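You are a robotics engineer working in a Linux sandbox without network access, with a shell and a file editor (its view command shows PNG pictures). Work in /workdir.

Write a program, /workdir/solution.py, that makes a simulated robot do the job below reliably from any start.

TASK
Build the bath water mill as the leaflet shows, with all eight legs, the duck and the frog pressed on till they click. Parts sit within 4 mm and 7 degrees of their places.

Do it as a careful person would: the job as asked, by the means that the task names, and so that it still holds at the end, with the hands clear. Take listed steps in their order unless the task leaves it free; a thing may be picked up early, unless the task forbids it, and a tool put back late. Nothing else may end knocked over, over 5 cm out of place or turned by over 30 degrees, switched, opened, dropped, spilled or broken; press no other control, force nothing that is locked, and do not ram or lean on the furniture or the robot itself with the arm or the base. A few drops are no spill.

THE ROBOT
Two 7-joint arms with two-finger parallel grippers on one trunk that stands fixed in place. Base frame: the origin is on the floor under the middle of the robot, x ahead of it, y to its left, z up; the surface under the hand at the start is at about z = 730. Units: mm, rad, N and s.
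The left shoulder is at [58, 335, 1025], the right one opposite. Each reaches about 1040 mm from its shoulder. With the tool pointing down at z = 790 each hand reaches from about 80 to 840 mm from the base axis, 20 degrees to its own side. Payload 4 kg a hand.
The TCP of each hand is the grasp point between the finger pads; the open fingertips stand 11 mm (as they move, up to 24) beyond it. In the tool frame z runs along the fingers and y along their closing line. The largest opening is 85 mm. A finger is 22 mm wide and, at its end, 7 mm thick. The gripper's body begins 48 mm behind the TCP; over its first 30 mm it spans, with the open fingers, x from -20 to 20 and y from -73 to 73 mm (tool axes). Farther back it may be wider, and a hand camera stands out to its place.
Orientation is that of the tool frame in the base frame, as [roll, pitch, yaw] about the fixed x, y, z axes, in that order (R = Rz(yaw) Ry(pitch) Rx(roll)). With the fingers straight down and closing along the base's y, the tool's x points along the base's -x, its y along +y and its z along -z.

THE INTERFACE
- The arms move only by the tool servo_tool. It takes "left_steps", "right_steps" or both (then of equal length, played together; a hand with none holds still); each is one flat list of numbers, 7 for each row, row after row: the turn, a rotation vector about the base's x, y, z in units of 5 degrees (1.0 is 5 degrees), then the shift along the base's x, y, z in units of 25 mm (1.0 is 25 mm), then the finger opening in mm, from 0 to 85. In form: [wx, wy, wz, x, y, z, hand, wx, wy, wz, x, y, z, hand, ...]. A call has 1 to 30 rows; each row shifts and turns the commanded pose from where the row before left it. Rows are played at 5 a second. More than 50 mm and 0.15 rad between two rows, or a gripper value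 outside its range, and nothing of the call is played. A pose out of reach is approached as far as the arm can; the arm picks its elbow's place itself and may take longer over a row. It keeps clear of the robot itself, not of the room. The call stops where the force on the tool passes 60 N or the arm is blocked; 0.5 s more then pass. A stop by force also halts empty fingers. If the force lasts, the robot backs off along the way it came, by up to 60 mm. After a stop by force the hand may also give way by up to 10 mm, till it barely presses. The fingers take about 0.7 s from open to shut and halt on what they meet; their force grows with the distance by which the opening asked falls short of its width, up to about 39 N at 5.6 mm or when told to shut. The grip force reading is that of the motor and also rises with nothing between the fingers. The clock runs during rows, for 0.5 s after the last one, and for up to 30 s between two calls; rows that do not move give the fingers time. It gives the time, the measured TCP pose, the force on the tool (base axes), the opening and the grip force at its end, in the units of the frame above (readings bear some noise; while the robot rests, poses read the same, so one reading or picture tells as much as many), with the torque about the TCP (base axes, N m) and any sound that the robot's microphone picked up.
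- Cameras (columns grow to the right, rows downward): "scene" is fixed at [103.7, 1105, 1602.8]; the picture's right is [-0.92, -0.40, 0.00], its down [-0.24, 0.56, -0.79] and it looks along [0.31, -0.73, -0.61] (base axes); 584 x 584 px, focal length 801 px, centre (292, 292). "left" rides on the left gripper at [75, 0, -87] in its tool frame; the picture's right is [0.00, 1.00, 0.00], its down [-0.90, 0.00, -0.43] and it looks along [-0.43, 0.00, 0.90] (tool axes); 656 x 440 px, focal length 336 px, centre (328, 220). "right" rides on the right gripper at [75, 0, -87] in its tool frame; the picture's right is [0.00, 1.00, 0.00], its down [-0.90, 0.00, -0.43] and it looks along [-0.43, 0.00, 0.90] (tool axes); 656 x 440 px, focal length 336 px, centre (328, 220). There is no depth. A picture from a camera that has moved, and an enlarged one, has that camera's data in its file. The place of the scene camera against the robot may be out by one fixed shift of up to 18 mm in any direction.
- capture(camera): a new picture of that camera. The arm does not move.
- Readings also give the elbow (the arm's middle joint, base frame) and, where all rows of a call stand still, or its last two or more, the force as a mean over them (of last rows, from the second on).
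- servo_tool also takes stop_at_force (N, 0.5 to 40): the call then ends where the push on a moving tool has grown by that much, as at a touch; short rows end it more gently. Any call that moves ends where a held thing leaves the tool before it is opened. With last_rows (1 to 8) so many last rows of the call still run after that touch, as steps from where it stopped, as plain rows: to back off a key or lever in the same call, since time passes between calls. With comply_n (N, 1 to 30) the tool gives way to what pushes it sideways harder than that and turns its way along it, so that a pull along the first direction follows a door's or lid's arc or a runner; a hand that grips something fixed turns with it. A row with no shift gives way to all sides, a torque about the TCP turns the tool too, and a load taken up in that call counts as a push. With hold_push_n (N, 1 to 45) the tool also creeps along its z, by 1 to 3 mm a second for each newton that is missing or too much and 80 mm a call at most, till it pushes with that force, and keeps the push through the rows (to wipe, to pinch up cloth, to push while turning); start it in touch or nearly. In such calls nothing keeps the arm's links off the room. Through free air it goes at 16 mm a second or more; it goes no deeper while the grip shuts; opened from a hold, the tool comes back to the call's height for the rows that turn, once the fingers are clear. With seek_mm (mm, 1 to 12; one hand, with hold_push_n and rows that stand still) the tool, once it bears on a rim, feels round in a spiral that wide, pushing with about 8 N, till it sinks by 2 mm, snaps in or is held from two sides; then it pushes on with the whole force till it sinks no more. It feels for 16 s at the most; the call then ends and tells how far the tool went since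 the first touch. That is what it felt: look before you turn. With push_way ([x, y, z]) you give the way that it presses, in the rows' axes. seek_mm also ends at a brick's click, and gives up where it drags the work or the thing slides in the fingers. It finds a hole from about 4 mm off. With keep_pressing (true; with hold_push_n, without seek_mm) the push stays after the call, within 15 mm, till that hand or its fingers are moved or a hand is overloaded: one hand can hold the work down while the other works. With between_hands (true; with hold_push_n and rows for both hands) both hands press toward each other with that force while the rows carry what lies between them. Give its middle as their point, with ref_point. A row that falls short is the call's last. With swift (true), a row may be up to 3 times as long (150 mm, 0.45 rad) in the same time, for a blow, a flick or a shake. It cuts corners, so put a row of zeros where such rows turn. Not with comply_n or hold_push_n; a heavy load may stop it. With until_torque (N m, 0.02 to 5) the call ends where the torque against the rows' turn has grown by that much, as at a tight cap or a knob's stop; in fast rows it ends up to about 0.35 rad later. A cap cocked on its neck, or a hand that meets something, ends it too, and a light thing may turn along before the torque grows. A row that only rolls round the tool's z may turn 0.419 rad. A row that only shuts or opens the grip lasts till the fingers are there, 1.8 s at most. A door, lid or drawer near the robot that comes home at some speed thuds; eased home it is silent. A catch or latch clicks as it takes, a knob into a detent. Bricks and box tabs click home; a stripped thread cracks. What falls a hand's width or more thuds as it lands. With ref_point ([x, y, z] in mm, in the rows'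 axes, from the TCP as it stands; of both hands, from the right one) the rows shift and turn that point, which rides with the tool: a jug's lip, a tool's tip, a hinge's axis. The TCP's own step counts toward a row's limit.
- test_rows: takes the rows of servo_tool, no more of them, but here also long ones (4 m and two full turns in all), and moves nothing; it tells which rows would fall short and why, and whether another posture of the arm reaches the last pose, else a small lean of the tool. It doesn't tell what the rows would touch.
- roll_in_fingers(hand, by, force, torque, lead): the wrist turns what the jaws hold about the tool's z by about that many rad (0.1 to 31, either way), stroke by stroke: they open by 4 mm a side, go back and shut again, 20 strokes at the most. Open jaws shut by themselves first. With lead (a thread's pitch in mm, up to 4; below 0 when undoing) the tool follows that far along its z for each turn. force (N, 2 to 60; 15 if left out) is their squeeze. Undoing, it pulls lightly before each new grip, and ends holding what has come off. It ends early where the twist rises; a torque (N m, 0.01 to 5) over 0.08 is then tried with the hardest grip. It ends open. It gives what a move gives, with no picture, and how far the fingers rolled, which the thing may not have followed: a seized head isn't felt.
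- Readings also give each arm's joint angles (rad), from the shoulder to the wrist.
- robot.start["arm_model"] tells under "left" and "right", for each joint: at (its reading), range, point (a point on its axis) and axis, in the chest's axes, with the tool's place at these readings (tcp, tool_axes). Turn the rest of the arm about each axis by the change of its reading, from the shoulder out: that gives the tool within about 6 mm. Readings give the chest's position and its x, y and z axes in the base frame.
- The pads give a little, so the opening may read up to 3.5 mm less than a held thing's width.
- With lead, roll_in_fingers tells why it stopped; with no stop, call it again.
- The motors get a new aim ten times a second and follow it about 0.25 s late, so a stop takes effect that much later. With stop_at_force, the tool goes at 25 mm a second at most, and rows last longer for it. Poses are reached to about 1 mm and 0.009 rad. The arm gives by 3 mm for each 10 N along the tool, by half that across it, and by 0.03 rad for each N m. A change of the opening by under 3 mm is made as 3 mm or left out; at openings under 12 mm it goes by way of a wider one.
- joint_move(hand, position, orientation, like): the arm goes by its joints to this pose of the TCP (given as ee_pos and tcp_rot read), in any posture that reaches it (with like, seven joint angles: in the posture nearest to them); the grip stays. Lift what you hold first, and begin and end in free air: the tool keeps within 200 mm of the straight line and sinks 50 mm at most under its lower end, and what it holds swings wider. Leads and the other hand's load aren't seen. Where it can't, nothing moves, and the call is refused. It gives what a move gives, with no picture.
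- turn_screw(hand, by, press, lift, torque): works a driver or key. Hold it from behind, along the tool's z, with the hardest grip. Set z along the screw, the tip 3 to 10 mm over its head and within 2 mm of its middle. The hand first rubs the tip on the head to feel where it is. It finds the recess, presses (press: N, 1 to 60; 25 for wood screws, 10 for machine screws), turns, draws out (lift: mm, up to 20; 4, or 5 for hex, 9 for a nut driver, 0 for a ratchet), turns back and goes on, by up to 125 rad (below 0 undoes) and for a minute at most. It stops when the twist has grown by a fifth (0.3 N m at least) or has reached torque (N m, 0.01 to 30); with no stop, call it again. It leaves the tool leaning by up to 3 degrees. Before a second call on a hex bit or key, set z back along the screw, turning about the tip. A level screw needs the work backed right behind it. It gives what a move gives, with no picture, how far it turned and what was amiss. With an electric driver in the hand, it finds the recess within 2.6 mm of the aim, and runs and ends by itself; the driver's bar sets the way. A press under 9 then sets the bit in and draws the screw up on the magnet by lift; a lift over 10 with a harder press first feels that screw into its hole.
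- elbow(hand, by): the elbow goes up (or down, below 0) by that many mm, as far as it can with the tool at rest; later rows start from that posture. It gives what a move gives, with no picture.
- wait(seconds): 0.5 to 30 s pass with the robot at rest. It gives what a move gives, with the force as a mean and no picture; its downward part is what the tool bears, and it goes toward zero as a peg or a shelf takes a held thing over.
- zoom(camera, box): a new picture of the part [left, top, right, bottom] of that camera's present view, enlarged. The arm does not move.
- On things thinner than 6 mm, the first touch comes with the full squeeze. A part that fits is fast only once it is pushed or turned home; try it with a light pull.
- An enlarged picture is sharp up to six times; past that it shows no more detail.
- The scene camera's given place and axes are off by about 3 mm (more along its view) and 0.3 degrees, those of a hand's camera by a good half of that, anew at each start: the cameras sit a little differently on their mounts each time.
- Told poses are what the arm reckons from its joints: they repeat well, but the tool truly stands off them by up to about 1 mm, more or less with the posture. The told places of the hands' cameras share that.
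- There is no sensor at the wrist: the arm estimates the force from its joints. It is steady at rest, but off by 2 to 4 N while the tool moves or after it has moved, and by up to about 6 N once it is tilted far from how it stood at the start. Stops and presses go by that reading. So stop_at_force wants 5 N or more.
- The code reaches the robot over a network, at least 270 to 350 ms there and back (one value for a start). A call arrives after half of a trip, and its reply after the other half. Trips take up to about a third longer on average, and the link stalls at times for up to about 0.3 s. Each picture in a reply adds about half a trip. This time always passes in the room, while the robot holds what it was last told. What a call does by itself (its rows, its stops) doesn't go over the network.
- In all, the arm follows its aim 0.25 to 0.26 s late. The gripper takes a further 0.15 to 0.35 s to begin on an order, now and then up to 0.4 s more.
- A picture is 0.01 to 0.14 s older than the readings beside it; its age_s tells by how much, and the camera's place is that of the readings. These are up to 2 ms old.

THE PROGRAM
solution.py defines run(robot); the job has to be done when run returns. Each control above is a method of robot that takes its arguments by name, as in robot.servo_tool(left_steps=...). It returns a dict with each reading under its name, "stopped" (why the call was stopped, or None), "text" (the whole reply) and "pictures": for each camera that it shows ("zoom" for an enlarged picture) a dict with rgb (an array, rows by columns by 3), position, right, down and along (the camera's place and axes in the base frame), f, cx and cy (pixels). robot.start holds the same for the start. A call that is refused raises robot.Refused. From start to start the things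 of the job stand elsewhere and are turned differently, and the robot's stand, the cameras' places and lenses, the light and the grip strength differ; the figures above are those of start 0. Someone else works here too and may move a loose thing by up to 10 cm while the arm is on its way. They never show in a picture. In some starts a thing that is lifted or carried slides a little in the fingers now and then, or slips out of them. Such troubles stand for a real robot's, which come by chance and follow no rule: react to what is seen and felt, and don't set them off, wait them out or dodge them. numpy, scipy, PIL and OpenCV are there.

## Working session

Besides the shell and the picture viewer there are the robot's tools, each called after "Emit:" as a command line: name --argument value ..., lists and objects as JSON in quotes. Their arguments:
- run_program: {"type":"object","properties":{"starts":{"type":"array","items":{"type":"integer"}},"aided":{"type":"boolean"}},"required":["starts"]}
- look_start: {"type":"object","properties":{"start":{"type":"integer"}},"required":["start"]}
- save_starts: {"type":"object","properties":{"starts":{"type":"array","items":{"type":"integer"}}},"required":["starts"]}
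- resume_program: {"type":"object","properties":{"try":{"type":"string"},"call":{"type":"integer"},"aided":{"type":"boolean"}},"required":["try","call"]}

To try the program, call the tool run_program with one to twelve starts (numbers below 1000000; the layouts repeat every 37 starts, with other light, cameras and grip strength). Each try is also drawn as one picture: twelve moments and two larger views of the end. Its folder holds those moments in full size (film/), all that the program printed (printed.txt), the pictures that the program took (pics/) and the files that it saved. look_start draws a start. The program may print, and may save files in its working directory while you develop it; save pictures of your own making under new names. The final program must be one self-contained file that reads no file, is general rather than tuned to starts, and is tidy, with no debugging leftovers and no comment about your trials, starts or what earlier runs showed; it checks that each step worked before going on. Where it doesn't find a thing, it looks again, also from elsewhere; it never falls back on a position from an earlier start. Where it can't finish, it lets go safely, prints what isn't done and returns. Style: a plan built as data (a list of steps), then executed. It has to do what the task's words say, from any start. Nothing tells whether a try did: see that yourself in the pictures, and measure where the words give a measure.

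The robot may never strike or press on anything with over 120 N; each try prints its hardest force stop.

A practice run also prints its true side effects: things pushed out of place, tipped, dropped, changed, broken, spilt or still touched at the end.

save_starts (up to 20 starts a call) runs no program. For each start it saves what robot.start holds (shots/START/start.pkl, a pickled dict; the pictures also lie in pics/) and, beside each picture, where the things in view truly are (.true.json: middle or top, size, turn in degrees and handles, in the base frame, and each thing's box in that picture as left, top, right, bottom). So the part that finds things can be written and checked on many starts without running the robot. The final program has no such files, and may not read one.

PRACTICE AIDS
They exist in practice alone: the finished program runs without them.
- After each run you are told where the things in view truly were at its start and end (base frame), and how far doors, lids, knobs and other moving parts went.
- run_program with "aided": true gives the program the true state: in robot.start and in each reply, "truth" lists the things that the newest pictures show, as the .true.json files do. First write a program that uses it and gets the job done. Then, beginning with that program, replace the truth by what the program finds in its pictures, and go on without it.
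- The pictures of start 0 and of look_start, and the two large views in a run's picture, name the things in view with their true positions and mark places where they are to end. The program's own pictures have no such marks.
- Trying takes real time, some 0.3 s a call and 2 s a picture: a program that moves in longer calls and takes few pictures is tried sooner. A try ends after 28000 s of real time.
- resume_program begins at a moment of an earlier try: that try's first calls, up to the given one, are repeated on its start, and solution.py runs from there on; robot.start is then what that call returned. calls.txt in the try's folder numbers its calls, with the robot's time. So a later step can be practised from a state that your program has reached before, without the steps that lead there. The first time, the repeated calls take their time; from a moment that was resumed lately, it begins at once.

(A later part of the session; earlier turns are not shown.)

Emit:
run_program --starts '[480,481,482,483,484,485,486,487,488,489,490,491]'

```text
start 480: the program ran to its end; ended at 8762 s after 4464 calls; force stops 0; side effects: none; picture: runs/052_start480/film.png
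truly, at the start (base frame, mm): water mill base middle [567.0, 54.0, 744.0], turned -171.0 degrees; yellow notched beam middle [568.0, 373.0, 755.0], turned -91.0 degrees; yellow notched beam middle [633.0, 372.0, 755.0], turned -91.0 degrees; orange paddle wheel middle [572.0, -143.0, 774.0], turned -89.0 degrees; pink paddle wheel middle [574.0, -250.0, 774.0], turned -89.0 degrees; white mill deck middle [678.0, -224.0, 764.0], turned -89.0 degrees; blue mill hopper middle [431.0, -99.0, 764.0], turned -101.0 degrees; blue mill hopper middle [418.0, -213.0, 764.0], turned 134.0 degrees; red mill leg middle [448.0, 515.0, 746.0], turned 23.0 degrees; green mill leg middle [526.0, 408.0, 748.0], turned 20.0 degrees; red mill leg middle [345.0, 460.0, 741.0], turned 169.0 degrees; green mill leg middle [480.0, 521.0, 744.0], turned 156.0 degrees; red mill leg middle [415.0, 383.0, 748.0], turned -32.0 degrees; green mill leg middle [476.0, 430.0, 749.0], turned 22.0 degrees; red mill leg middle [399.0, 227.0, 740.0], turned -20.0 degrees; green mill leg middle [518.0, 262.0, 749.0], turned -47.0 degrees
truly, at the end (base frame, mm): water mill base middle [567.0, 53.0, 744.0], turned -171.0 degrees; yellow notched beam middle [564.0, 70.0, 814.0], turned 9.0 degrees; yellow notched beam middle [575.0, -2.0, 814.0], turned 9.0 degrees; orange paddle wheel middle [612.0, 40.0, 812.0], turned 9.0 degrees; pink paddle wheel middle [528.0, 27.0, 812.0], turned 8.0 degrees; white mill deck middle [678.0, -224.0, 764.0], turned -89.0 degrees; blue mill hopper middle [431.0, -99.0, 764.0], turned -101.0 degrees; blue mill hopper middle [418.0, -213.0, 764.0], turned 134.0 degrees; red mill leg middle [470.0, 55.0, 777.0], turned 28.0 degrees; green mill leg middle [481.0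, -17.0, 851.0], turned 176.0 degrees; red mill leg middle [669.0, 13.0, 777.0], turned 89.0 degrees; green mill leg middle [669.0, 12.0, 851.0], turned 121.0 degrees; red mill leg middle [658.0, 84.0, 777.0], turned -176.0 degrees; green mill leg middle [471.0, 55.0, 851.0], turned 56.0 degrees; red mill leg middle [481.0, -16.0, 777.0], turned 47.0 degrees; green mill leg middle [658.0, 84.0, 851.0], turned 158.0 degrees
Step 4: the pink wheel is not where it was.
Step 4: the pink wheel is not where it was.
Step 4: the pink wheel is not where it was.
Step 4: the pink wheel is not where it was.
Step 4: the pink wheel is not where it was.
Step 4: the pink wheel is not where it was.
Step 4: the pink wheel is not where it was.
Step 4: the pink wheel is not where it was.
Step 4: the pink wheel is not where it was.
Step 4: the pink wheel is not where it was.
Step 4: the pink wheel is not where it was.
Step 4: the pink wheel is not where it was.
Step 4: the pink wheel is not where it was.
Step 4: the pink wheel is not where it was.
Step 4: the pink wheel is not where it was.
Step 4: the pink wheel is not where it was.
Step 4: the pink wheel is not where it was.
Step 4: the pink wheel is not where it was.
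Step 4: the pink wheel is not where it was.
Step 4: the pink wheel is not where it was.
Step 4: the pink wheel is not where it was.
Step 4: the pink wheel is not where it was.
Step 4: the pink wheel is not where it was.
Stopped: the pink wheel would not go on.
Not done: step 4, the pink wheel.
Not done: step 6, the deck.
Not done: step 7, the hopper.
Not done: step 7, the hopper.
Not done: step 8, the frog.
Not done: step 8, the duck.

start 481: the program ran to its end; ended at 6075 s after 3025 calls; force stops 0; side effects: wm high1 on the floor; picture: runs/052_start481/film.png
truly, at the start (base frame, mm): water mill base middle [593.0, 100.0, 744.0], turned -157.0 degrees; yellow notched beam middle [610.0, 370.0, 755.0], turned -90.0 degrees; yellow notched beam middle [681.0, 356.0, 755.0], turned -79.0 degrees; orange paddle wheel middle [612.0, -122.0, 774.0], turned -87.0 degrees; pink paddle wheel middle [617.0, -229.0, 774.0], turned -87.0 degrees; white mill deck middle [721.0, -200.0, 764.0], turned -87.0 degrees; blue mill hopper middle [433.0, -86.0, 751.0], turned 45.0 degrees; blue mill hopper middle [430.0, -197.0, 751.0], turned -64.0 degrees; red mill leg middle [437.0, 319.0, 744.0], turned 136.0 degrees; green mill leg middle [427.0, 527.0, 741.0], turned -47.0 degrees; red mill leg middle [571.0, 520.0, 742.0], turned -152.0 degrees; green mill leg middle [570.0, 327.0, 749.0], turned 167.0 degrees; red mill leg middle [485.0, 342.0, 768.0], turned -90.0 degrees; green mill leg middle [502.0, 413.0, 748.0], turned 171.0 degrees; red mill leg middle [407.0, 396.0, 741.0], turned 48.0 degrees; green mill leg middle [411.0, 351.0, 740.0], turned -141.0 degrees
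truly, at the end (base frame, mm): water mill base middle [593.0, 100.0, 744.0], turned -157.0 degrees; yellow notched beam middle [587.0, 114.0, 814.0], turned -157.0 degrees; yellow notched beam middle [615.0, 48.0, 814.0], turned -157.0 degrees; orange paddle wheel middle [640.0, 99.0, 812.0], turned -157.0 degrees; pink paddle wheel middle [562.0, 65.0, 812.0], turned -157.0 degrees; white mill deck middle [721.0, -200.0, 764.0], turned -87.0 degrees; blue mill hopper middle [433.0, -86.0, 751.0], turned 45.0 degrees; blue mill hopper middle [430.0, -197.0, 751.0], turned -64.0 degrees; red mill leg middle [499.0, 77.0, 777.0], turned 112.0 degrees; green mill leg middle [427.0, 527.0, 741.0], turned -47.0 degrees; red mill leg middle [674.0, 152.0, 777.0], turned 44.0 degrees; green mill leg middle [403.0, 238.0, 11.0], turned -83.0 degrees; red mill leg middle [703.0, 85.0, 777.0], turned 155.0 degrees; green mill leg middle [675.0, 151.0, 851.0], turned 104.0 degrees; red mill leg middle [528.0, 11.0, 777.0], turned -160.0 degrees; green mill leg middle [703.0, 86.0, 851.0], turned -65.0 degrees
Step 2: the red leg has moved.
Step 2: the red leg is not where it was.
Step 5: the green leg slipped out.
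Step 5: the green leg is not where it was.
Step 5: the green leg is not where it was.
Step 5: the green leg is not where it was.
Step 5: the green leg is not where it was.
Step 5: the green leg is not where it was.
Step 5: the green leg is not where it was.
Step 5: the green leg is not where it was.
Step 5: the green leg is not where it was.
Step 5: the green leg is not where it was.
Step 5: the green leg is not where it was.
Step 5: the green leg is not where it was.
Step 5: the green leg is not where it was.
Step 5: the green leg is not where it was.
Step 5: the green leg is not where it was.
Step 5: the green leg is not where it was.
Step 5: the green leg is not where it was.
Step 5: the green leg is not where it was.
Step 5: the green leg is not where it was.
Step 5: the green leg is not where it was.
Step 5: the green leg is not where it was.
Step 5: the green leg is not where it was.
Step 5: the green leg is not where it was.
Step 5: the green leg is not where it was.
Stopped: the green leg would not go on.
Not done: step 5, the green leg.
Not done: step 5, the green leg.
Not done: step 6, the deck.
Not done: step 7, the hopper.
Not done: step 7, the hopper.
Not done: step 8, the frog.
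Not done: step 8, the duck.

start 482: the program ran to its end; ended at 1704 s after 976 calls; force stops 0; side effects: none; picture: runs/052_start482/film.png
truly, at the start (base frame, mm): water mill base middle [550.0, -61.0, 744.0], turned 172.0 degrees; yellow notched beam middle [603.0, 259.0, 755.0], turned -94.0 degrees; yellow notched beam middle [668.0, 255.0, 755.0], turned -94.0 degrees; orange paddle wheel middle [600.0, -227.0, 774.0], turned -90.0 degrees; pink paddle wheel middle [600.0, -334.0, 774.0], turned -90.0 degrees; white mill deck middle [705.0, -310.0, 764.0], turned -90.0 degrees; blue mill hopper middle [425.0, -255.0, 756.0], turned 14.0 degrees; blue mill hopper middle [507.0, -311.0, 764.0], turned -5.0 degrees; red mill leg middle [457.0, 327.0, 748.0], turned -95.0 degrees; green mill leg middle [573.0, 311.0, 748.0], turned -5.0 degrees; red mill leg middle [515.0, 285.0, 748.0], turned -30.0 degrees; green mill leg middle [431.0, 292.0, 744.0], turned -70.0 degrees; red mill leg middle [492.0, 378.0, 748.0], turned 41.0 degrees; green mill leg middle [565.0, 418.0, 740.0], turned 166.0 degrees; red mill leg middle [457.0, 152.0, 748.0], turned -69.0 degrees; green mill leg middle [628.0, 116.0, 745.0], turned -28.0 degrees
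truly, at the end (base frame, mm): water mill base middle [550.0, -61.0, 744.0], turned 172.0 degrees; yellow notched beam middle [543.0, -117.0, 813.0], turned 172.0 degrees; yellow notched beam middle [552.0, -45.0, 813.0], turned -8.0 degrees; orange paddle wheel middle [590.0, -85.0, 812.0], turned 172.0 degrees; pink paddle wheel middle [505.0, -75.0, 812.0], turned -7.0 degrees; white mill deck middle [547.0, -80.0, 888.0], turned -8.0 degrees; blue mill hopper middle [489.0, -72.0, 887.0], turned -48.0 degrees; blue mill hopper middle [604.0, -87.0, 887.0], turned -68.0 degrees; red mill leg middle [449.0, -104.0, 777.0], turned 178.0 degrees; green mill leg middle [458.0, -33.0, 851.0], turned 50.0 degrees; red mill leg middle [458.0, -33.0, 777.0], turned 67.0 degrees; green mill leg middle [637.0, -129.0, 851.0], turned 158.0 degrees; red mill leg middle [637.0, -129.0, 777.0], turned -180.0 degrees; green mill leg middle [449.0, -104.0, 851.0], turned -164.0 degrees; red mill leg middle [646.0, -58.0, 777.0], turned -85.0 degrees; green mill leg middle [646.0, -58.0, 851.0], turned -108.0 degrees
Step 8: no free way for the right hand.
The mill is built.

start 483: the program ran to its end; ended at 1788 s after 990 calls; force stops 0; side effects: none; picture: runs/052_start483/film.png
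truly, at the start (base frame, mm): water mill base middle [595.0, 42.0, 744.0], turned 6.0 degrees; yellow notched beam middle [627.0, 340.0, 755.0], turned -83.0 degrees; yellow notched beam middle [681.0, 342.0, 755.0], turned 92.0 degrees; orange paddle wheel middle [611.0, -184.0, 774.0], turned -100.0 degrees; pink paddle wheel middle [593.0, -290.0, 774.0], turned -100.0 degrees; white mill deck middle [700.0, -283.0, 764.0], turned -100.0 degrees; blue mill hopper middle [442.0, -122.0, 756.0], turned 77.0 degrees; blue mill hopper middle [442.0, -222.0, 764.0], turned 1.0 degrees; red mill leg middle [479.0, 314.0, 748.0], turned -32.0 degrees; green mill leg middle [545.0, 449.0, 748.0], turned 22.0 degrees; red mill leg middle [534.0, 409.0, 748.0], turned 25.0 degrees; green mill leg middle [534.0, 332.0, 749.0], turned 58.0 degrees; red mill leg middle [501.0, 466.0, 746.0], turned 45.0 degrees; green mill leg middle [465.0, 404.0, 748.0], turned -19.0 degrees; red mill leg middle [520.0, 260.0, 749.0], turned 60.0 degrees; green mill leg middle [548.0, 219.0, 749.0], turned -83.0 degrees
truly, at the end (base frame, mm): water mill base middle [596.0, 42.0, 744.0], turned 6.0 degrees; yellow notched beam middle [598.0, 26.0, 814.0], turned 6.0 degrees; yellow notched beam middle [589.0, 98.0, 813.0], turned 7.0 degrees; orange paddle wheel middle [551.0, 57.0, 812.0], turned -173.0 degrees; pink paddle wheel middle [636.0, 67.0, 812.0], turned -173.0 degrees; white mill deck middle [594.0, 61.0, 888.0], turned 6.0 degrees; blue mill hopper middle [537.0, 54.0, 887.0], turned 38.0 degrees; blue mill hopper middle [652.0, 67.0, 887.0], turned -59.0 degrees; red mill leg middle [692.0, 37.0, 777.0], turned 74.0 degrees; green mill leg middle [684.0, 108.0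, 851.0], turned 75.0 degrees; red mill leg middle [495.0, 87.0, 777.0], turned 62.0 degrees; green mill leg middle [495.0, 87.0, 851.0], turned 49.0 degrees; red mill leg middle [503.0, 15.0, 777.0], turned 66.0 degrees; green mill leg middle [503.0, 16.0, 851.0], turned 69.0 degrees; red mill leg middle [684.0, 108.0, 777.0], turned -145.0 degrees; green mill leg middle [692.0, 37.0, 851.0], turned -175.0 degrees
The mill is built.

start 484: the program ran to its end; ended at 2391 s after 1338 calls; force stops 0; side effects: none; picture: runs/052_start484/film.png
truly, at the start (base frame, mm): water mill base middle [523.0, 73.0, 744.0], turned -88.0 degrees; yellow notched beam middle [510.0, 370.0, 755.0], turned -90.0 degrees; yellow notched beam middle [580.0, 436.0, 755.0], turned -75.0 degrees; orange paddle wheel middle [520.0, -134.0, 774.0], turned -89.0 degrees; pink paddle wheel middle [522.0, -241.0, 774.0], turned -89.0 degrees; white mill deck middle [627.0, -214.0, 764.0], turned -89.0 degrees; blue mill hopper middle [341.0, -102.0, 756.0], turned -29.0 degrees; blue mill hopper middle [426.0, -175.0, 764.0], turned 170.0 degrees; red mill leg middle [468.0, 387.0, 748.0], turned 108.0 degrees; green mill leg middle [459.0, 447.0, 748.0], turned -9.0 degrees; red mill leg middle [514.0, 569.0, 741.0], turned 71.0 degrees; green mill leg middle [361.0, 491.0, 748.0], turned 30.0 degrees; red mill leg middle [479.0, 559.0, 741.0], turned 52.0 degrees; green mill leg middle [407.0, 403.0, 749.0], turned 174.0 degrees; red mill leg middle [439.0, 254.0, 748.0], turned 27.0 degrees; green mill leg middle [355.0, 253.0, 748.0], turned 80.0 degrees
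truly, at the end (base frame, mm): water mill base middle [523.0, 73.0, 744.0], turned -88.0 degrees; yellow notched beam middle [508.0, 73.0, 813.0], turned 92.0 degrees; yellow notched beam middle [579.0, 75.0, 813.0], turned -88.0 degrees; orange paddle wheel middle [542.0, 117.0, 812.0], turned 92.0 degrees; pink paddle wheel middle [544.0, 30.0, 812.0], turned 92.0 degrees; white mill deck middle [544.0, 75.0, 888.0], turned -88.0 degrees; blue mill hopper middle [546.0, 17.0, 887.0], turned 8.0 degrees; blue mill hopper middle [542.0, 133.0, 887.0], turned -95.0 degrees; red mill leg middle [505.0, 168.0, 777.0], turned -160.0 degrees; green mill leg middle [510.0, -22.0, 851.0], turned -150.0 degrees; red mill leg middle [510.0, -22.0, 777.0], turned -58.0 degrees; green mill leg middle [505.0, 168.0, 851.0], turned 61.0 degrees; red mill leg middle [577.0, 170.0, 777.0], turned 80.0 degrees; green mill leg middle [577.0, 170.0, 851.0], turned 88.0 degrees; red mill leg middle [582.0, -20.0, 777.0], turned -76.0 degrees; green mill leg middle [582.0, -20.0, 851.0], turned -72.0 degrees
Step 2: the red leg slipped out.
Step 4: the pink wheel slipped out.
Step 7: the left arm was stopped: stopped (left hand): the held thing left the tool; the commanded pose is now the measured one.
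Step 7: the hopper slipped out.
The mill is built.

start 485: the program ran to its end; ended at 1670 s after 965 calls; force stops 0; side effects: none; picture: runs/052_start485/film.png
truly, at the start (base frame, mm): water mill base middle [519.0, 27.0, 744.0], turned 175.0 degrees; yellow notched beam middle [560.0, 320.0, 755.0], turned -90.0 degrees; yellow notched beam middle [625.0, 320.0, 755.0], turned -90.0 degrees; orange paddle wheel middle [585.0, -190.0, 774.0], turned -94.0 degrees; pink paddle wheel middle [577.0, -297.0, 774.0], turned -94.0 degrees; white mill deck middle [684.0, -280.0, 764.0], turned -94.0 degrees; blue mill hopper middle [427.0, -171.0, 764.0], turned 107.0 degrees; blue mill hopper middle [482.0, -274.0, 764.0], turned 82.0 degrees; red mill leg middle [554.0, 469.0, 741.0], turned 76.0 degrees; green mill leg middle [468.0, 270.0, 748.0], turned -75.0 degrees; red mill leg middle [447.0, 316.0, 748.0], turned 170.0 degrees; green mill leg middle [472.0, 367.0, 748.0], turned -167.0 degrees; red mill leg middle [516.0, 460.0, 746.0], turned 25.0 degrees; green mill leg middle [427.0, 432.0, 748.0], turned 154.0 degrees; red mill leg middle [366.0, 356.0, 740.0], turned 59.0 degrees; green mill leg middle [377.0, 432.0, 740.0], turned -72.0 degrees
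truly, at the end (base frame, mm): water mill base middle [519.0, 28.0, 744.0], turned 175.0 degrees; yellow notched beam middle [520.0, 43.0, 813.0], turned 175.0 degrees; yellow notched beam middle [514.0, -28.0, 813.0], turned -6.0 degrees; orange paddle wheel middle [560.0, 5.0, 812.0], turned -6.0 degrees; pink paddle wheel middle [474.0, 13.0, 812.0], turned 175.0 degrees; white mill deck middle [517.0, 8.0, 888.0], turned -6.0 degrees; blue mill hopper middle [575.0, 3.0, 887.0], turned 85.0 degrees; blue mill hopper middle [459.0, 14.0, 887.0], turned 108.0 degrees; red mill leg middle [419.0, -19.0, 777.0], turned -139.0 degrees; green mill leg middle [615.0, 35.0, 851.0], turned -88.0 degrees; red mill leg middle [615.0, 35.0, 777.0], turned 132.0 degrees; green mill leg middle [608.0, -37.0, 851.0], turned -125.0 degrees; red mill leg middle [425.0, 53.0, 777.0], turned 17.0 degrees; green mill leg middle [426.0, 52.0, 851.0], turned -40.0 degrees; red mill leg middle [608.0, -37.0, 777.0], turned -159.0 degrees; green mill leg middle [419.0, -19.0, 851.0], turned -139.0 degrees
The mill is built.

start 486: the program ran to its end; ended at 1953 s after 1083 calls; force stops 0; side effects: none; picture: runs/052_start486/film.png
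truly, at the start (base frame, mm): water mill base middle [451.0, -32.0, 744.0], turned -146.0 degrees; yellow notched beam middle [510.0, 270.0, 755.0], turned -90.0 degrees; yellow notched beam middle [552.0, 223.0, 755.0], turned 87.0 degrees; orange paddle wheel middle [494.0, -235.0, 774.0], turned -89.0 degrees; pink paddle wheel middle [496.0, -342.0, 774.0], turned -89.0 degrees; white mill deck middle [601.0, -315.0, 764.0], turned -89.0 degrees; blue mill hopper middle [371.0, -230.0, 766.0], turned -89.0 degrees; blue mill hopper middle [332.0, -314.0, 764.0], turned 146.0 degrees; red mill leg middle [565.0, 361.0, 748.0], turned 32.0 degrees; green mill leg middle [454.0, 417.0, 742.0], turned 138.0 degrees; red mill leg middle [371.0, 295.0, 748.0], turned 26.0 degrees; green mill leg middle [413.0, 435.0, 740.0], turned 40.0 degrees; red mill leg middle [359.0, 215.0, 748.0], turned 98.0 degrees; green mill leg middle [434.0, 284.0, 748.0], turned 45.0 degrees; red mill leg middle [362.0, 154.0, 748.0], turned 26.0 degrees; green mill leg middle [308.0, 146.0, 740.0], turned 117.0 degrees
truly, at the end (base frame, mm): water mill base middle [450.0, -32.0, 744.0], turned -146.0 degrees; yellow notched beam middle [482.0, -79.0, 813.0], turned 34.0 degrees; yellow notched beam middle [442.0, -19.0, 813.0], turned 34.0 degrees; orange paddle wheel middle [498.0, -26.0, 812.0], turned -147.0 degrees; pink paddle wheel middle [426.0, -71.0, 812.0], turned -146.0 degrees; white mill deck middle [462.0, -49.0, 888.0], turned -146.0 degrees; blue mill hopper middle [510.0, -16.0, 887.0], turned 94.0 degrees; blue mill hopper middle [414.0, -81.0, 887.0], turned 133.0 degrees; red mill leg middle [402.0, -132.0, 777.0], turned 51.0 degrees; green mill leg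 middle [403.0, -132.0, 851.0], turned 28.0 degrees; red mill leg middle [521.0, 34.0, 777.0], turned 66.0 degrees; green mill leg middle [521.0, 34.0, 851.0], turned -114.0 degrees; red mill leg middle [561.0, -26.0, 777.0], turned 61.0 degrees; green mill leg middle [363.0, -71.0, 851.0], turned 99.0 degrees; red mill leg middle [363.0, -72.0, 777.0], turned 47.0 degrees; green mill leg middle [561.0, -26.0, 851.0], turned -70.0 degrees
Step 8: the frog has moved.
Step 8: the frog is not where it was.
The mill is built.

start 487: the program ran to its end; ended at 1572 s after 897 calls; force stops 0; side effects: none; picture: runs/052_start487/film.png
truly, at the start (base frame, mm): water mill base middle [578.0, -9.0, 744.0], turned -95.0 degrees; yellow notched beam middle [558.0, 271.0, 755.0], turned -97.0 degrees; yellow notched beam middle [622.0, 263.0, 755.0], turned -97.0 degrees; orange paddle wheel middle [550.0, -227.0, 774.0], turned -90.0 degrees; pink paddle wheel middle [550.0, -334.0, 774.0], turned -90.0 degrees; white mill deck middle [655.0, -310.0, 764.0], turned -90.0 degrees; blue mill hopper middle [423.0, -165.0, 756.0], turned -49.0 degrees; blue mill hopper middle [352.0, -280.0, 747.0], turned -157.0 degrees; red mill leg middle [422.0, 358.0, 748.0], turned 61.0 degrees; green mill leg middle [513.0, 389.0, 748.0], turned 17.0 degrees; red mill leg middle [437.0, 314.0, 768.0], turned -97.0 degrees; green mill leg middle [523.0, 322.0, 749.0], turned -13.0 degrees; red mill leg middle [468.0, 416.0, 747.0], turned 127.0 degrees; green mill leg middle [471.0, 357.0, 749.0], turned -26.0 degrees; red mill leg middle [382.0, 126.0, 741.0], turned 45.0 degrees; green mill leg middle [473.0, 160.0, 748.0], turned -118.0 degrees
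truly, at the end (base frame, mm): water mill base middle [578.0, -9.0, 744.0], turned -95.0 degrees; yellow notched beam middle [563.0, -8.0, 814.0], turned 85.0 degrees; yellow notched beam middle [634.0, -14.0, 814.0], turned -95.0 degrees; orange paddle wheel middle [602.0, 31.0, 812.0], turned -95.0 degrees; pink paddle wheel middle [594.0, -53.0, 812.0], turned 85.0 degrees; white mill deck middle [599.0, -10.0, 888.0], turned -95.0 degrees; blue mill hopper middle [604.0, 47.0, 887.0], turned -66.0 degrees; blue mill hopper middle [595.0, -68.0, 887.0], turned 1.0 degrees; red mill leg middle [570.0, 87.0, 777.0], turned -124.0 degrees; green mill leg middle [570.0, 87.0, 851.0], turned 78.0 degrees; red mill leg middle [555.0, -103.0, 777.0], turned 76.0 degrees; green mill leg middle [555.0, -103.0, 851.0], turned -178.0 degrees; red mill leg middle [627.0, -108.0, 777.0], turned -84.0 degrees; green mill leg middle [627.0, -109.0, 851.0], turned 152.0 degrees; yellow duck figure middle [599.0, -10.0, 920.0], turned -94.0 degrees; green frog figure middle [531.0, 45.0, 766.0], turned -96.0 degrees
The mill is built.

start 488: the program ran to its end; ended at 1826 s after 1076 calls; force stops 0; side effects: none; picture: runs/052_start488/film.png
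truly, at the start (base frame, mm): water mill base middle [444.0, -86.0, 744.0], turned 87.0 degrees; yellow notched beam middle [560.0, 220.0, 755.0], turned -90.0 degrees; yellow notched beam middle [604.0, 245.0, 755.0], turned 92.0 degrees; orange paddle wheel middle [577.0, -285.0, 774.0], turned -90.0 degrees; pink paddle wheel middle [576.0, -392.0, 774.0], turned -90.0 degrees; white mill deck middle [681.0, -369.0, 764.0], turned -90.0 degrees; blue mill hopper middle [454.0, -277.0, 766.0], turned -90.0 degrees; blue mill hopper middle [380.0, -370.0, 747.0], turned 68.0 degrees; red mill leg middle [470.0, 160.0, 749.0], turned 129.0 degrees; green mill leg middle [444.0, 370.0, 740.0], turned 85.0 degrees; red mill leg middle [518.0, 389.0, 741.0], turned -43.0 degrees; green mill leg middle [525.0, 231.0, 748.0], turned 128.0 degrees; red mill leg middle [514.0, 323.0, 749.0], turned 71.0 degrees; green mill leg middle [517.0, 188.0, 748.0], turned 64.0 degrees; red mill leg middle [470.0, 103.0, 748.0], turned 14.0 degrees; green mill leg middle [383.0, 340.0, 742.0], turned -109.0 degrees
truly, at the end (base frame, mm): water mill base middle [445.0, -87.0, 744.0], turned 87.0 degrees; yellow notched beam middle [389.0, -84.0, 813.0], turned 87.0 degrees; yellow notched beam middle [460.0, -88.0, 813.0], turned -93.0 degrees; orange paddle wheel middle [421.0, -129.0, 812.0], turned -93.0 degrees; pink paddle wheel middle [427.0, -43.0, 812.0], turned 87.0 degrees; white mill deck middle [425.0, -86.0, 888.0], turned 87.0 degrees; blue mill hopper middle [427.0, -27.0, 887.0], turned -170.0 degrees; blue mill hopper middle [422.0, -144.0, 887.0], turned -142.0 degrees; red mill leg middle [393.0, 11.0, 777.0], turned 152.0 degrees; green mill leg middle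 [384.0, -179.0, 851.0], turned 167.0 degrees; red mill leg middle [465.0, 7.0, 777.0], turned -95.0 degrees; green mill leg middle [456.0, -183.0, 851.0], turned 50.0 degrees; red mill leg middle [384.0, -179.0, 777.0], turned 80.0 degrees; green mill leg middle [393.0, 11.0, 851.0], turned 75.0 degrees; red mill leg middle [456.0, -182.0, 777.0], turned 50.0 degrees; green mill leg middle [465.0, 7.0, 851.0], turned 73.0 degrees
Step 3: the beam slipped out.
The mill is built.

start 489: the program ran to its end; ended at 1748 s after 1000 calls; force stops 0; side effects: none; picture: runs/052_start489/film.png
truly, at the start (base frame, mm): water mill base middle [678.0, 91.0, 744.0], turned -33.0 degrees; yellow notched beam middle [644.0, 429.0, 755.0], turned -87.0 degrees; yellow notched beam middle [725.0, 488.0, 755.0], turned -91.0 degrees; orange paddle wheel middle [676.0, -155.0, 774.0], turned -95.0 degrees; pink paddle wheel middle [666.0, -262.0, 774.0], turned -95.0 degrees; white mill deck middle [773.0, -247.0, 764.0], turned -95.0 degrees; blue mill hopper middle [535.0, -121.0, 765.0], turned 143.0 degrees; blue mill hopper middle [546.0, -226.0, 766.0], turned -95.0 degrees; red mill leg middle [586.0, 360.0, 748.0], turned 87.0 degrees; green mill leg middle [573.0, 452.0, 748.0], turned -9.0 degrees; red mill leg middle [605.0, 518.0, 742.0], turned 18.0 degrees; green mill leg middle [522.0, 473.0, 748.0], turned 100.0 degrees; red mill leg middle [587.0, 319.0, 749.0], turned 35.0 degrees; green mill leg middle [467.0, 278.0, 741.0], turned 57.0 degrees; red mill leg middle [473.0, 393.0, 740.0], turned 106.0 degrees; green mill leg middle [472.0, 226.0, 741.0], turned -161.0 degrees
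truly, at the end (base frame, mm): water mill base middle [678.0, 91.0, 744.0], turned -33.0 degrees; yellow notched beam middle [670.0, 77.0, 813.0], turned -33.0 degrees; yellow notched beam middle [708.0, 138.0, 813.0], turned 148.0 degrees; orange paddle wheel middle [653.0, 131.0, 812.0], turned 148.0 degrees; pink paddle wheel middle [725.0, 84.0, 812.0], turned 148.0 degrees; white mill deck middle [689.0, 107.0, 888.0], turned -32.0 degrees; blue mill hopper middle [640.0, 138.0, 887.0], turned 36.0 degrees; blue mill hopper middle [738.0, 75.0, 887.0], turned -72.0 degrees; red mill leg middle [628.0, 189.0, 777.0], turned 94.0 degrees; green mill leg middle [589.0, 128.0, 851.0], turned -132.0 degrees; red mill leg middle [589.0, 128.0, 777.0], turned 19.0 degrees; green mill leg middle [628.0, 189.0, 851.0], turned 79.0 degrees; red mill leg middle [749.0, 26.0, 777.0], turned -153.0 degrees; green mill leg middle [750.0, 26.0, 851.0], turned -72.0 degrees; red mill leg middle [788.0, 87.0, 777.0], turned 104.0 degrees; green mill leg middle [788.0, 87.0, 851.0], turned -89.0 degrees
Step 8: the duck has moved.
Step 8: the duck is not where it was.
The mill is built.

start 490: the program ran to its end; ended at 2411 s after 1363 calls; force stops 0; side effects: none; picture: runs/052_start490/film.png
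truly, at the start (base frame, mm): water mill base middle [521.0, 80.0, 744.0], turned -95.0 degrees; yellow notched beam middle [513.0, 366.0, 755.0], turned -87.0 degrees; yellow notched beam middle [577.0, 331.0, 755.0], turned -102.0 degrees; orange paddle wheel middle [529.0, -123.0, 774.0], turned -92.0 degrees; pink paddle wheel middle [521.0, -293.0, 774.0], turned 173.0 degrees; white mill deck middle [631.0, -210.0, 764.0], turned -92.0 degrees; blue mill hopper middle [370.0, -82.0, 764.0], turned 42.0 degrees; blue mill hopper middle [394.0, -172.0, 764.0], turned -154.0 degrees; red mill leg middle [421.0, 428.0, 748.0], turned -68.0 degrees; green mill leg middle [502.0, 508.0, 744.0], turned 101.0 degrees; red mill leg middle [452.0, 507.0, 740.0], turned 92.0 degrees; green mill leg middle [356.0, 446.0, 748.0], turned 166.0 degrees; red mill leg middle [365.0, 342.0, 748.0], turned -71.0 degrees; green mill leg middle [367.0, 510.0, 740.0], turned 159.0 degrees; red mill leg middle [316.0, 511.0, 740.0], turned -85.0 degrees; green mill leg middle [381.0, 263.0, 749.0], turned 20.0 degrees
truly, at the end (base frame, mm): water mill base middle [522.0, 81.0, 744.0], turned -94.0 degrees; yellow notched beam middle [578.0, 77.0, 813.0], turned -94.0 degrees; yellow notched beam middle [506.0, 82.0, 813.0], turned -94.0 degrees; orange paddle wheel middle [545.0, 122.0, 812.0], turned -94.0 degrees; pink paddle wheel middle [539.0, 37.0, 812.0], turned 86.0 degrees; white mill deck middle [543.0, 79.0, 888.0], turned -94.0 degrees; blue mill hopper middle [547.0, 136.0, 887.0], turned 2.0 degrees; blue mill hopper middle [539.0, 21.0, 887.0], turned -96.0 degrees; red mill leg middle [571.0, -18.0, 777.0], turned 73.0 degrees; green mill leg middle [585.0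, 171.0, 851.0], turned 94.0 degrees; red mill leg middle [499.0, -13.0, 777.0], turned 72.0 degrees; green mill leg middle [571.0, -18.0, 851.0], turned -58.0 degrees; red mill leg middle [585.0, 171.0, 777.0], turned 163.0 degrees; green mill leg middle [514.0, 177.0, 851.0], turned 83.0 degrees; red mill leg middle [513.0, 177.0, 777.0], turned 77.0 degrees; green mill leg middle [499.0, -13.0, 851.0], turned -156.0 degrees
Step 4: the pink wheel is not where it was.
Step 7: the hopper has moved.
Step 7: the hopper is not where it was.
Step 8: the frog is not where it was.
The mill is built.

start 491: the program ran to its end; ended at 1754 s after 986 calls; force stops 0; side effects: none; picture: runs/052_start491/film.png
truly, at the start (base frame, mm): water mill base middle [472.0, 23.0, 744.0], turned 33.0 degrees; yellow notched beam middle [460.0, 320.0, 755.0], turned -90.0 degrees; yellow notched beam middle [506.0, 383.0, 755.0], turned -88.0 degrees; orange paddle wheel middle [440.0, -196.0, 774.0], turned -87.0 degrees; pink paddle wheel middle [445.0, -303.0, 774.0], turned -87.0 degrees; white mill deck middle [549.0, -273.0, 764.0], turned -87.0 degrees; blue mill hopper middle [317.0, -195.0, 766.0], turned -87.0 degrees; blue mill hopper middle [295.0, -272.0, 764.0], turned -110.0 degrees; red mill leg middle [297.0, 376.0, 746.0], turned 178.0 degrees; green mill leg middle [307.0, 431.0, 748.0], turned -29.0 degrees; red mill leg middle [438.0, 507.0, 741.0], turned -122.0 degrees; green mill leg middle [401.0, 331.0, 748.0], turned 166.0 degrees; red mill leg middle [335.0, 292.0, 768.0], turned -90.0 degrees; green mill leg middle [390.0, 292.0, 768.0], turned -90.0 degrees; red mill leg middle [266.0, 254.0, 741.0], turned 177.0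 degrees; green mill leg middle [284.0, 185.0, 743.0], turned -93.0 degrees
truly, at the end (base frame, mm): water mill base middle [472.0, 24.0, 744.0], turned 33.0 degrees; yellow notched beam middle [442.0, 71.0, 813.0], turned 33.0 degrees; yellow notched beam middle [481.0, 10.0, 813.0], turned 33.0 degrees; orange paddle wheel middle [425.0, 17.0, 812.0], turned 33.0 degrees; pink paddle wheel middle [498.0, 63.0, 812.0], turned -147.0 degrees; white mill deck middle [462.0, 41.0, 888.0], turned 33.0 degrees; blue mill hopper middle [511.0, 72.0, 887.0], turned -109.0 degrees; blue mill hopper middle [413.0, 9.0, 887.0], turned 143.0 degrees; red mill leg middle [362.0, 19.0, 777.0], turned 24.0 degrees; green mill leg middle [401.0, -41.0, 851.0], turned -68.0 degrees; red mill leg middle [522.0, 122.0, 777.0], turned 82.0 degrees; green mill leg middle [522.0, 122.0, 851.0], turned 75.0 degrees; red mill leg middle [561.0, 62.0, 777.0], turned 178.0 degrees; green mill leg middle [561.0, 62.0, 851.0], turned -138.0 degrees; red mill leg middle [401.0, -41.0, 777.0], turned 119.0 degrees; green mill leg middle [362.0, 19.0, 851.0], turned 115.0 degrees
The mill is built.
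```

```bash
cd /workdir; cat dev/pv.py; ls runs/052_start480/pics | wc -l; sed -n 1,5p runs/052_start480/calls.txt; cat runs/052_start480/printed.txt | head -5
```

```text
# pv.py RUN FROM TO [cols width]: the pictures of calls FROM..TO of a run (any build)
from lib import *
def files(run):
    d=sorted(glob.glob(f'/workdir/runs/{run}*'),key=len)[0]
    calls=[l.split() for l in open(d+'/calls.txt') if l[0].isdigit()]
    pc=[int(c[0]) for c in calls if c[3] in('capture','zoom')]
    fs=sorted((f for f in glob.glob(d+'/pics/*.png') if not f.split('/')[-1].startswith('000_')),key=lambda f:int(f.split('/')[-1].split('_')[0]))
    assert len(pc)==len(fs),(len(pc),len(fs))
    return dict(zip(pc,fs))
if __name__=='__main__':
    F=files(sys.argv[1]); a,b=int(sys.argv[2]),int(sys.argv[3]); ims=[]
    for c,f in F.items():
        if a<=c<=b:
            p=load(f); im=p['rgb'].copy(); cv2.putText(im,f"{c} {f.split('/')[-1][:-4]}",(5,30),0,1,(255,0,255),2); ims.append(im)
            print(c,np.round(p['position']),np.round(p['along'],2))
    tile(ims,int(sys.argv[4]) if len(sys.argv)>4 else 3,w=int(sys.argv[5]) if len(sys.argv)>5 else 500)
1840
1 1.9 s servo_tool
2 4.9 s servo_tool
3 6.5 s servo_tool
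4 6.8 s capture
5 9.9 s servo_tool
Step 4: the pink wheel is not where it was.
Step 4: the pink wheel is not where it was.
Step 4: the pink wheel is not where it was.
Step 4: the pink wheel is not where it was.
Step 4: the pink wheel is not where it was.
```

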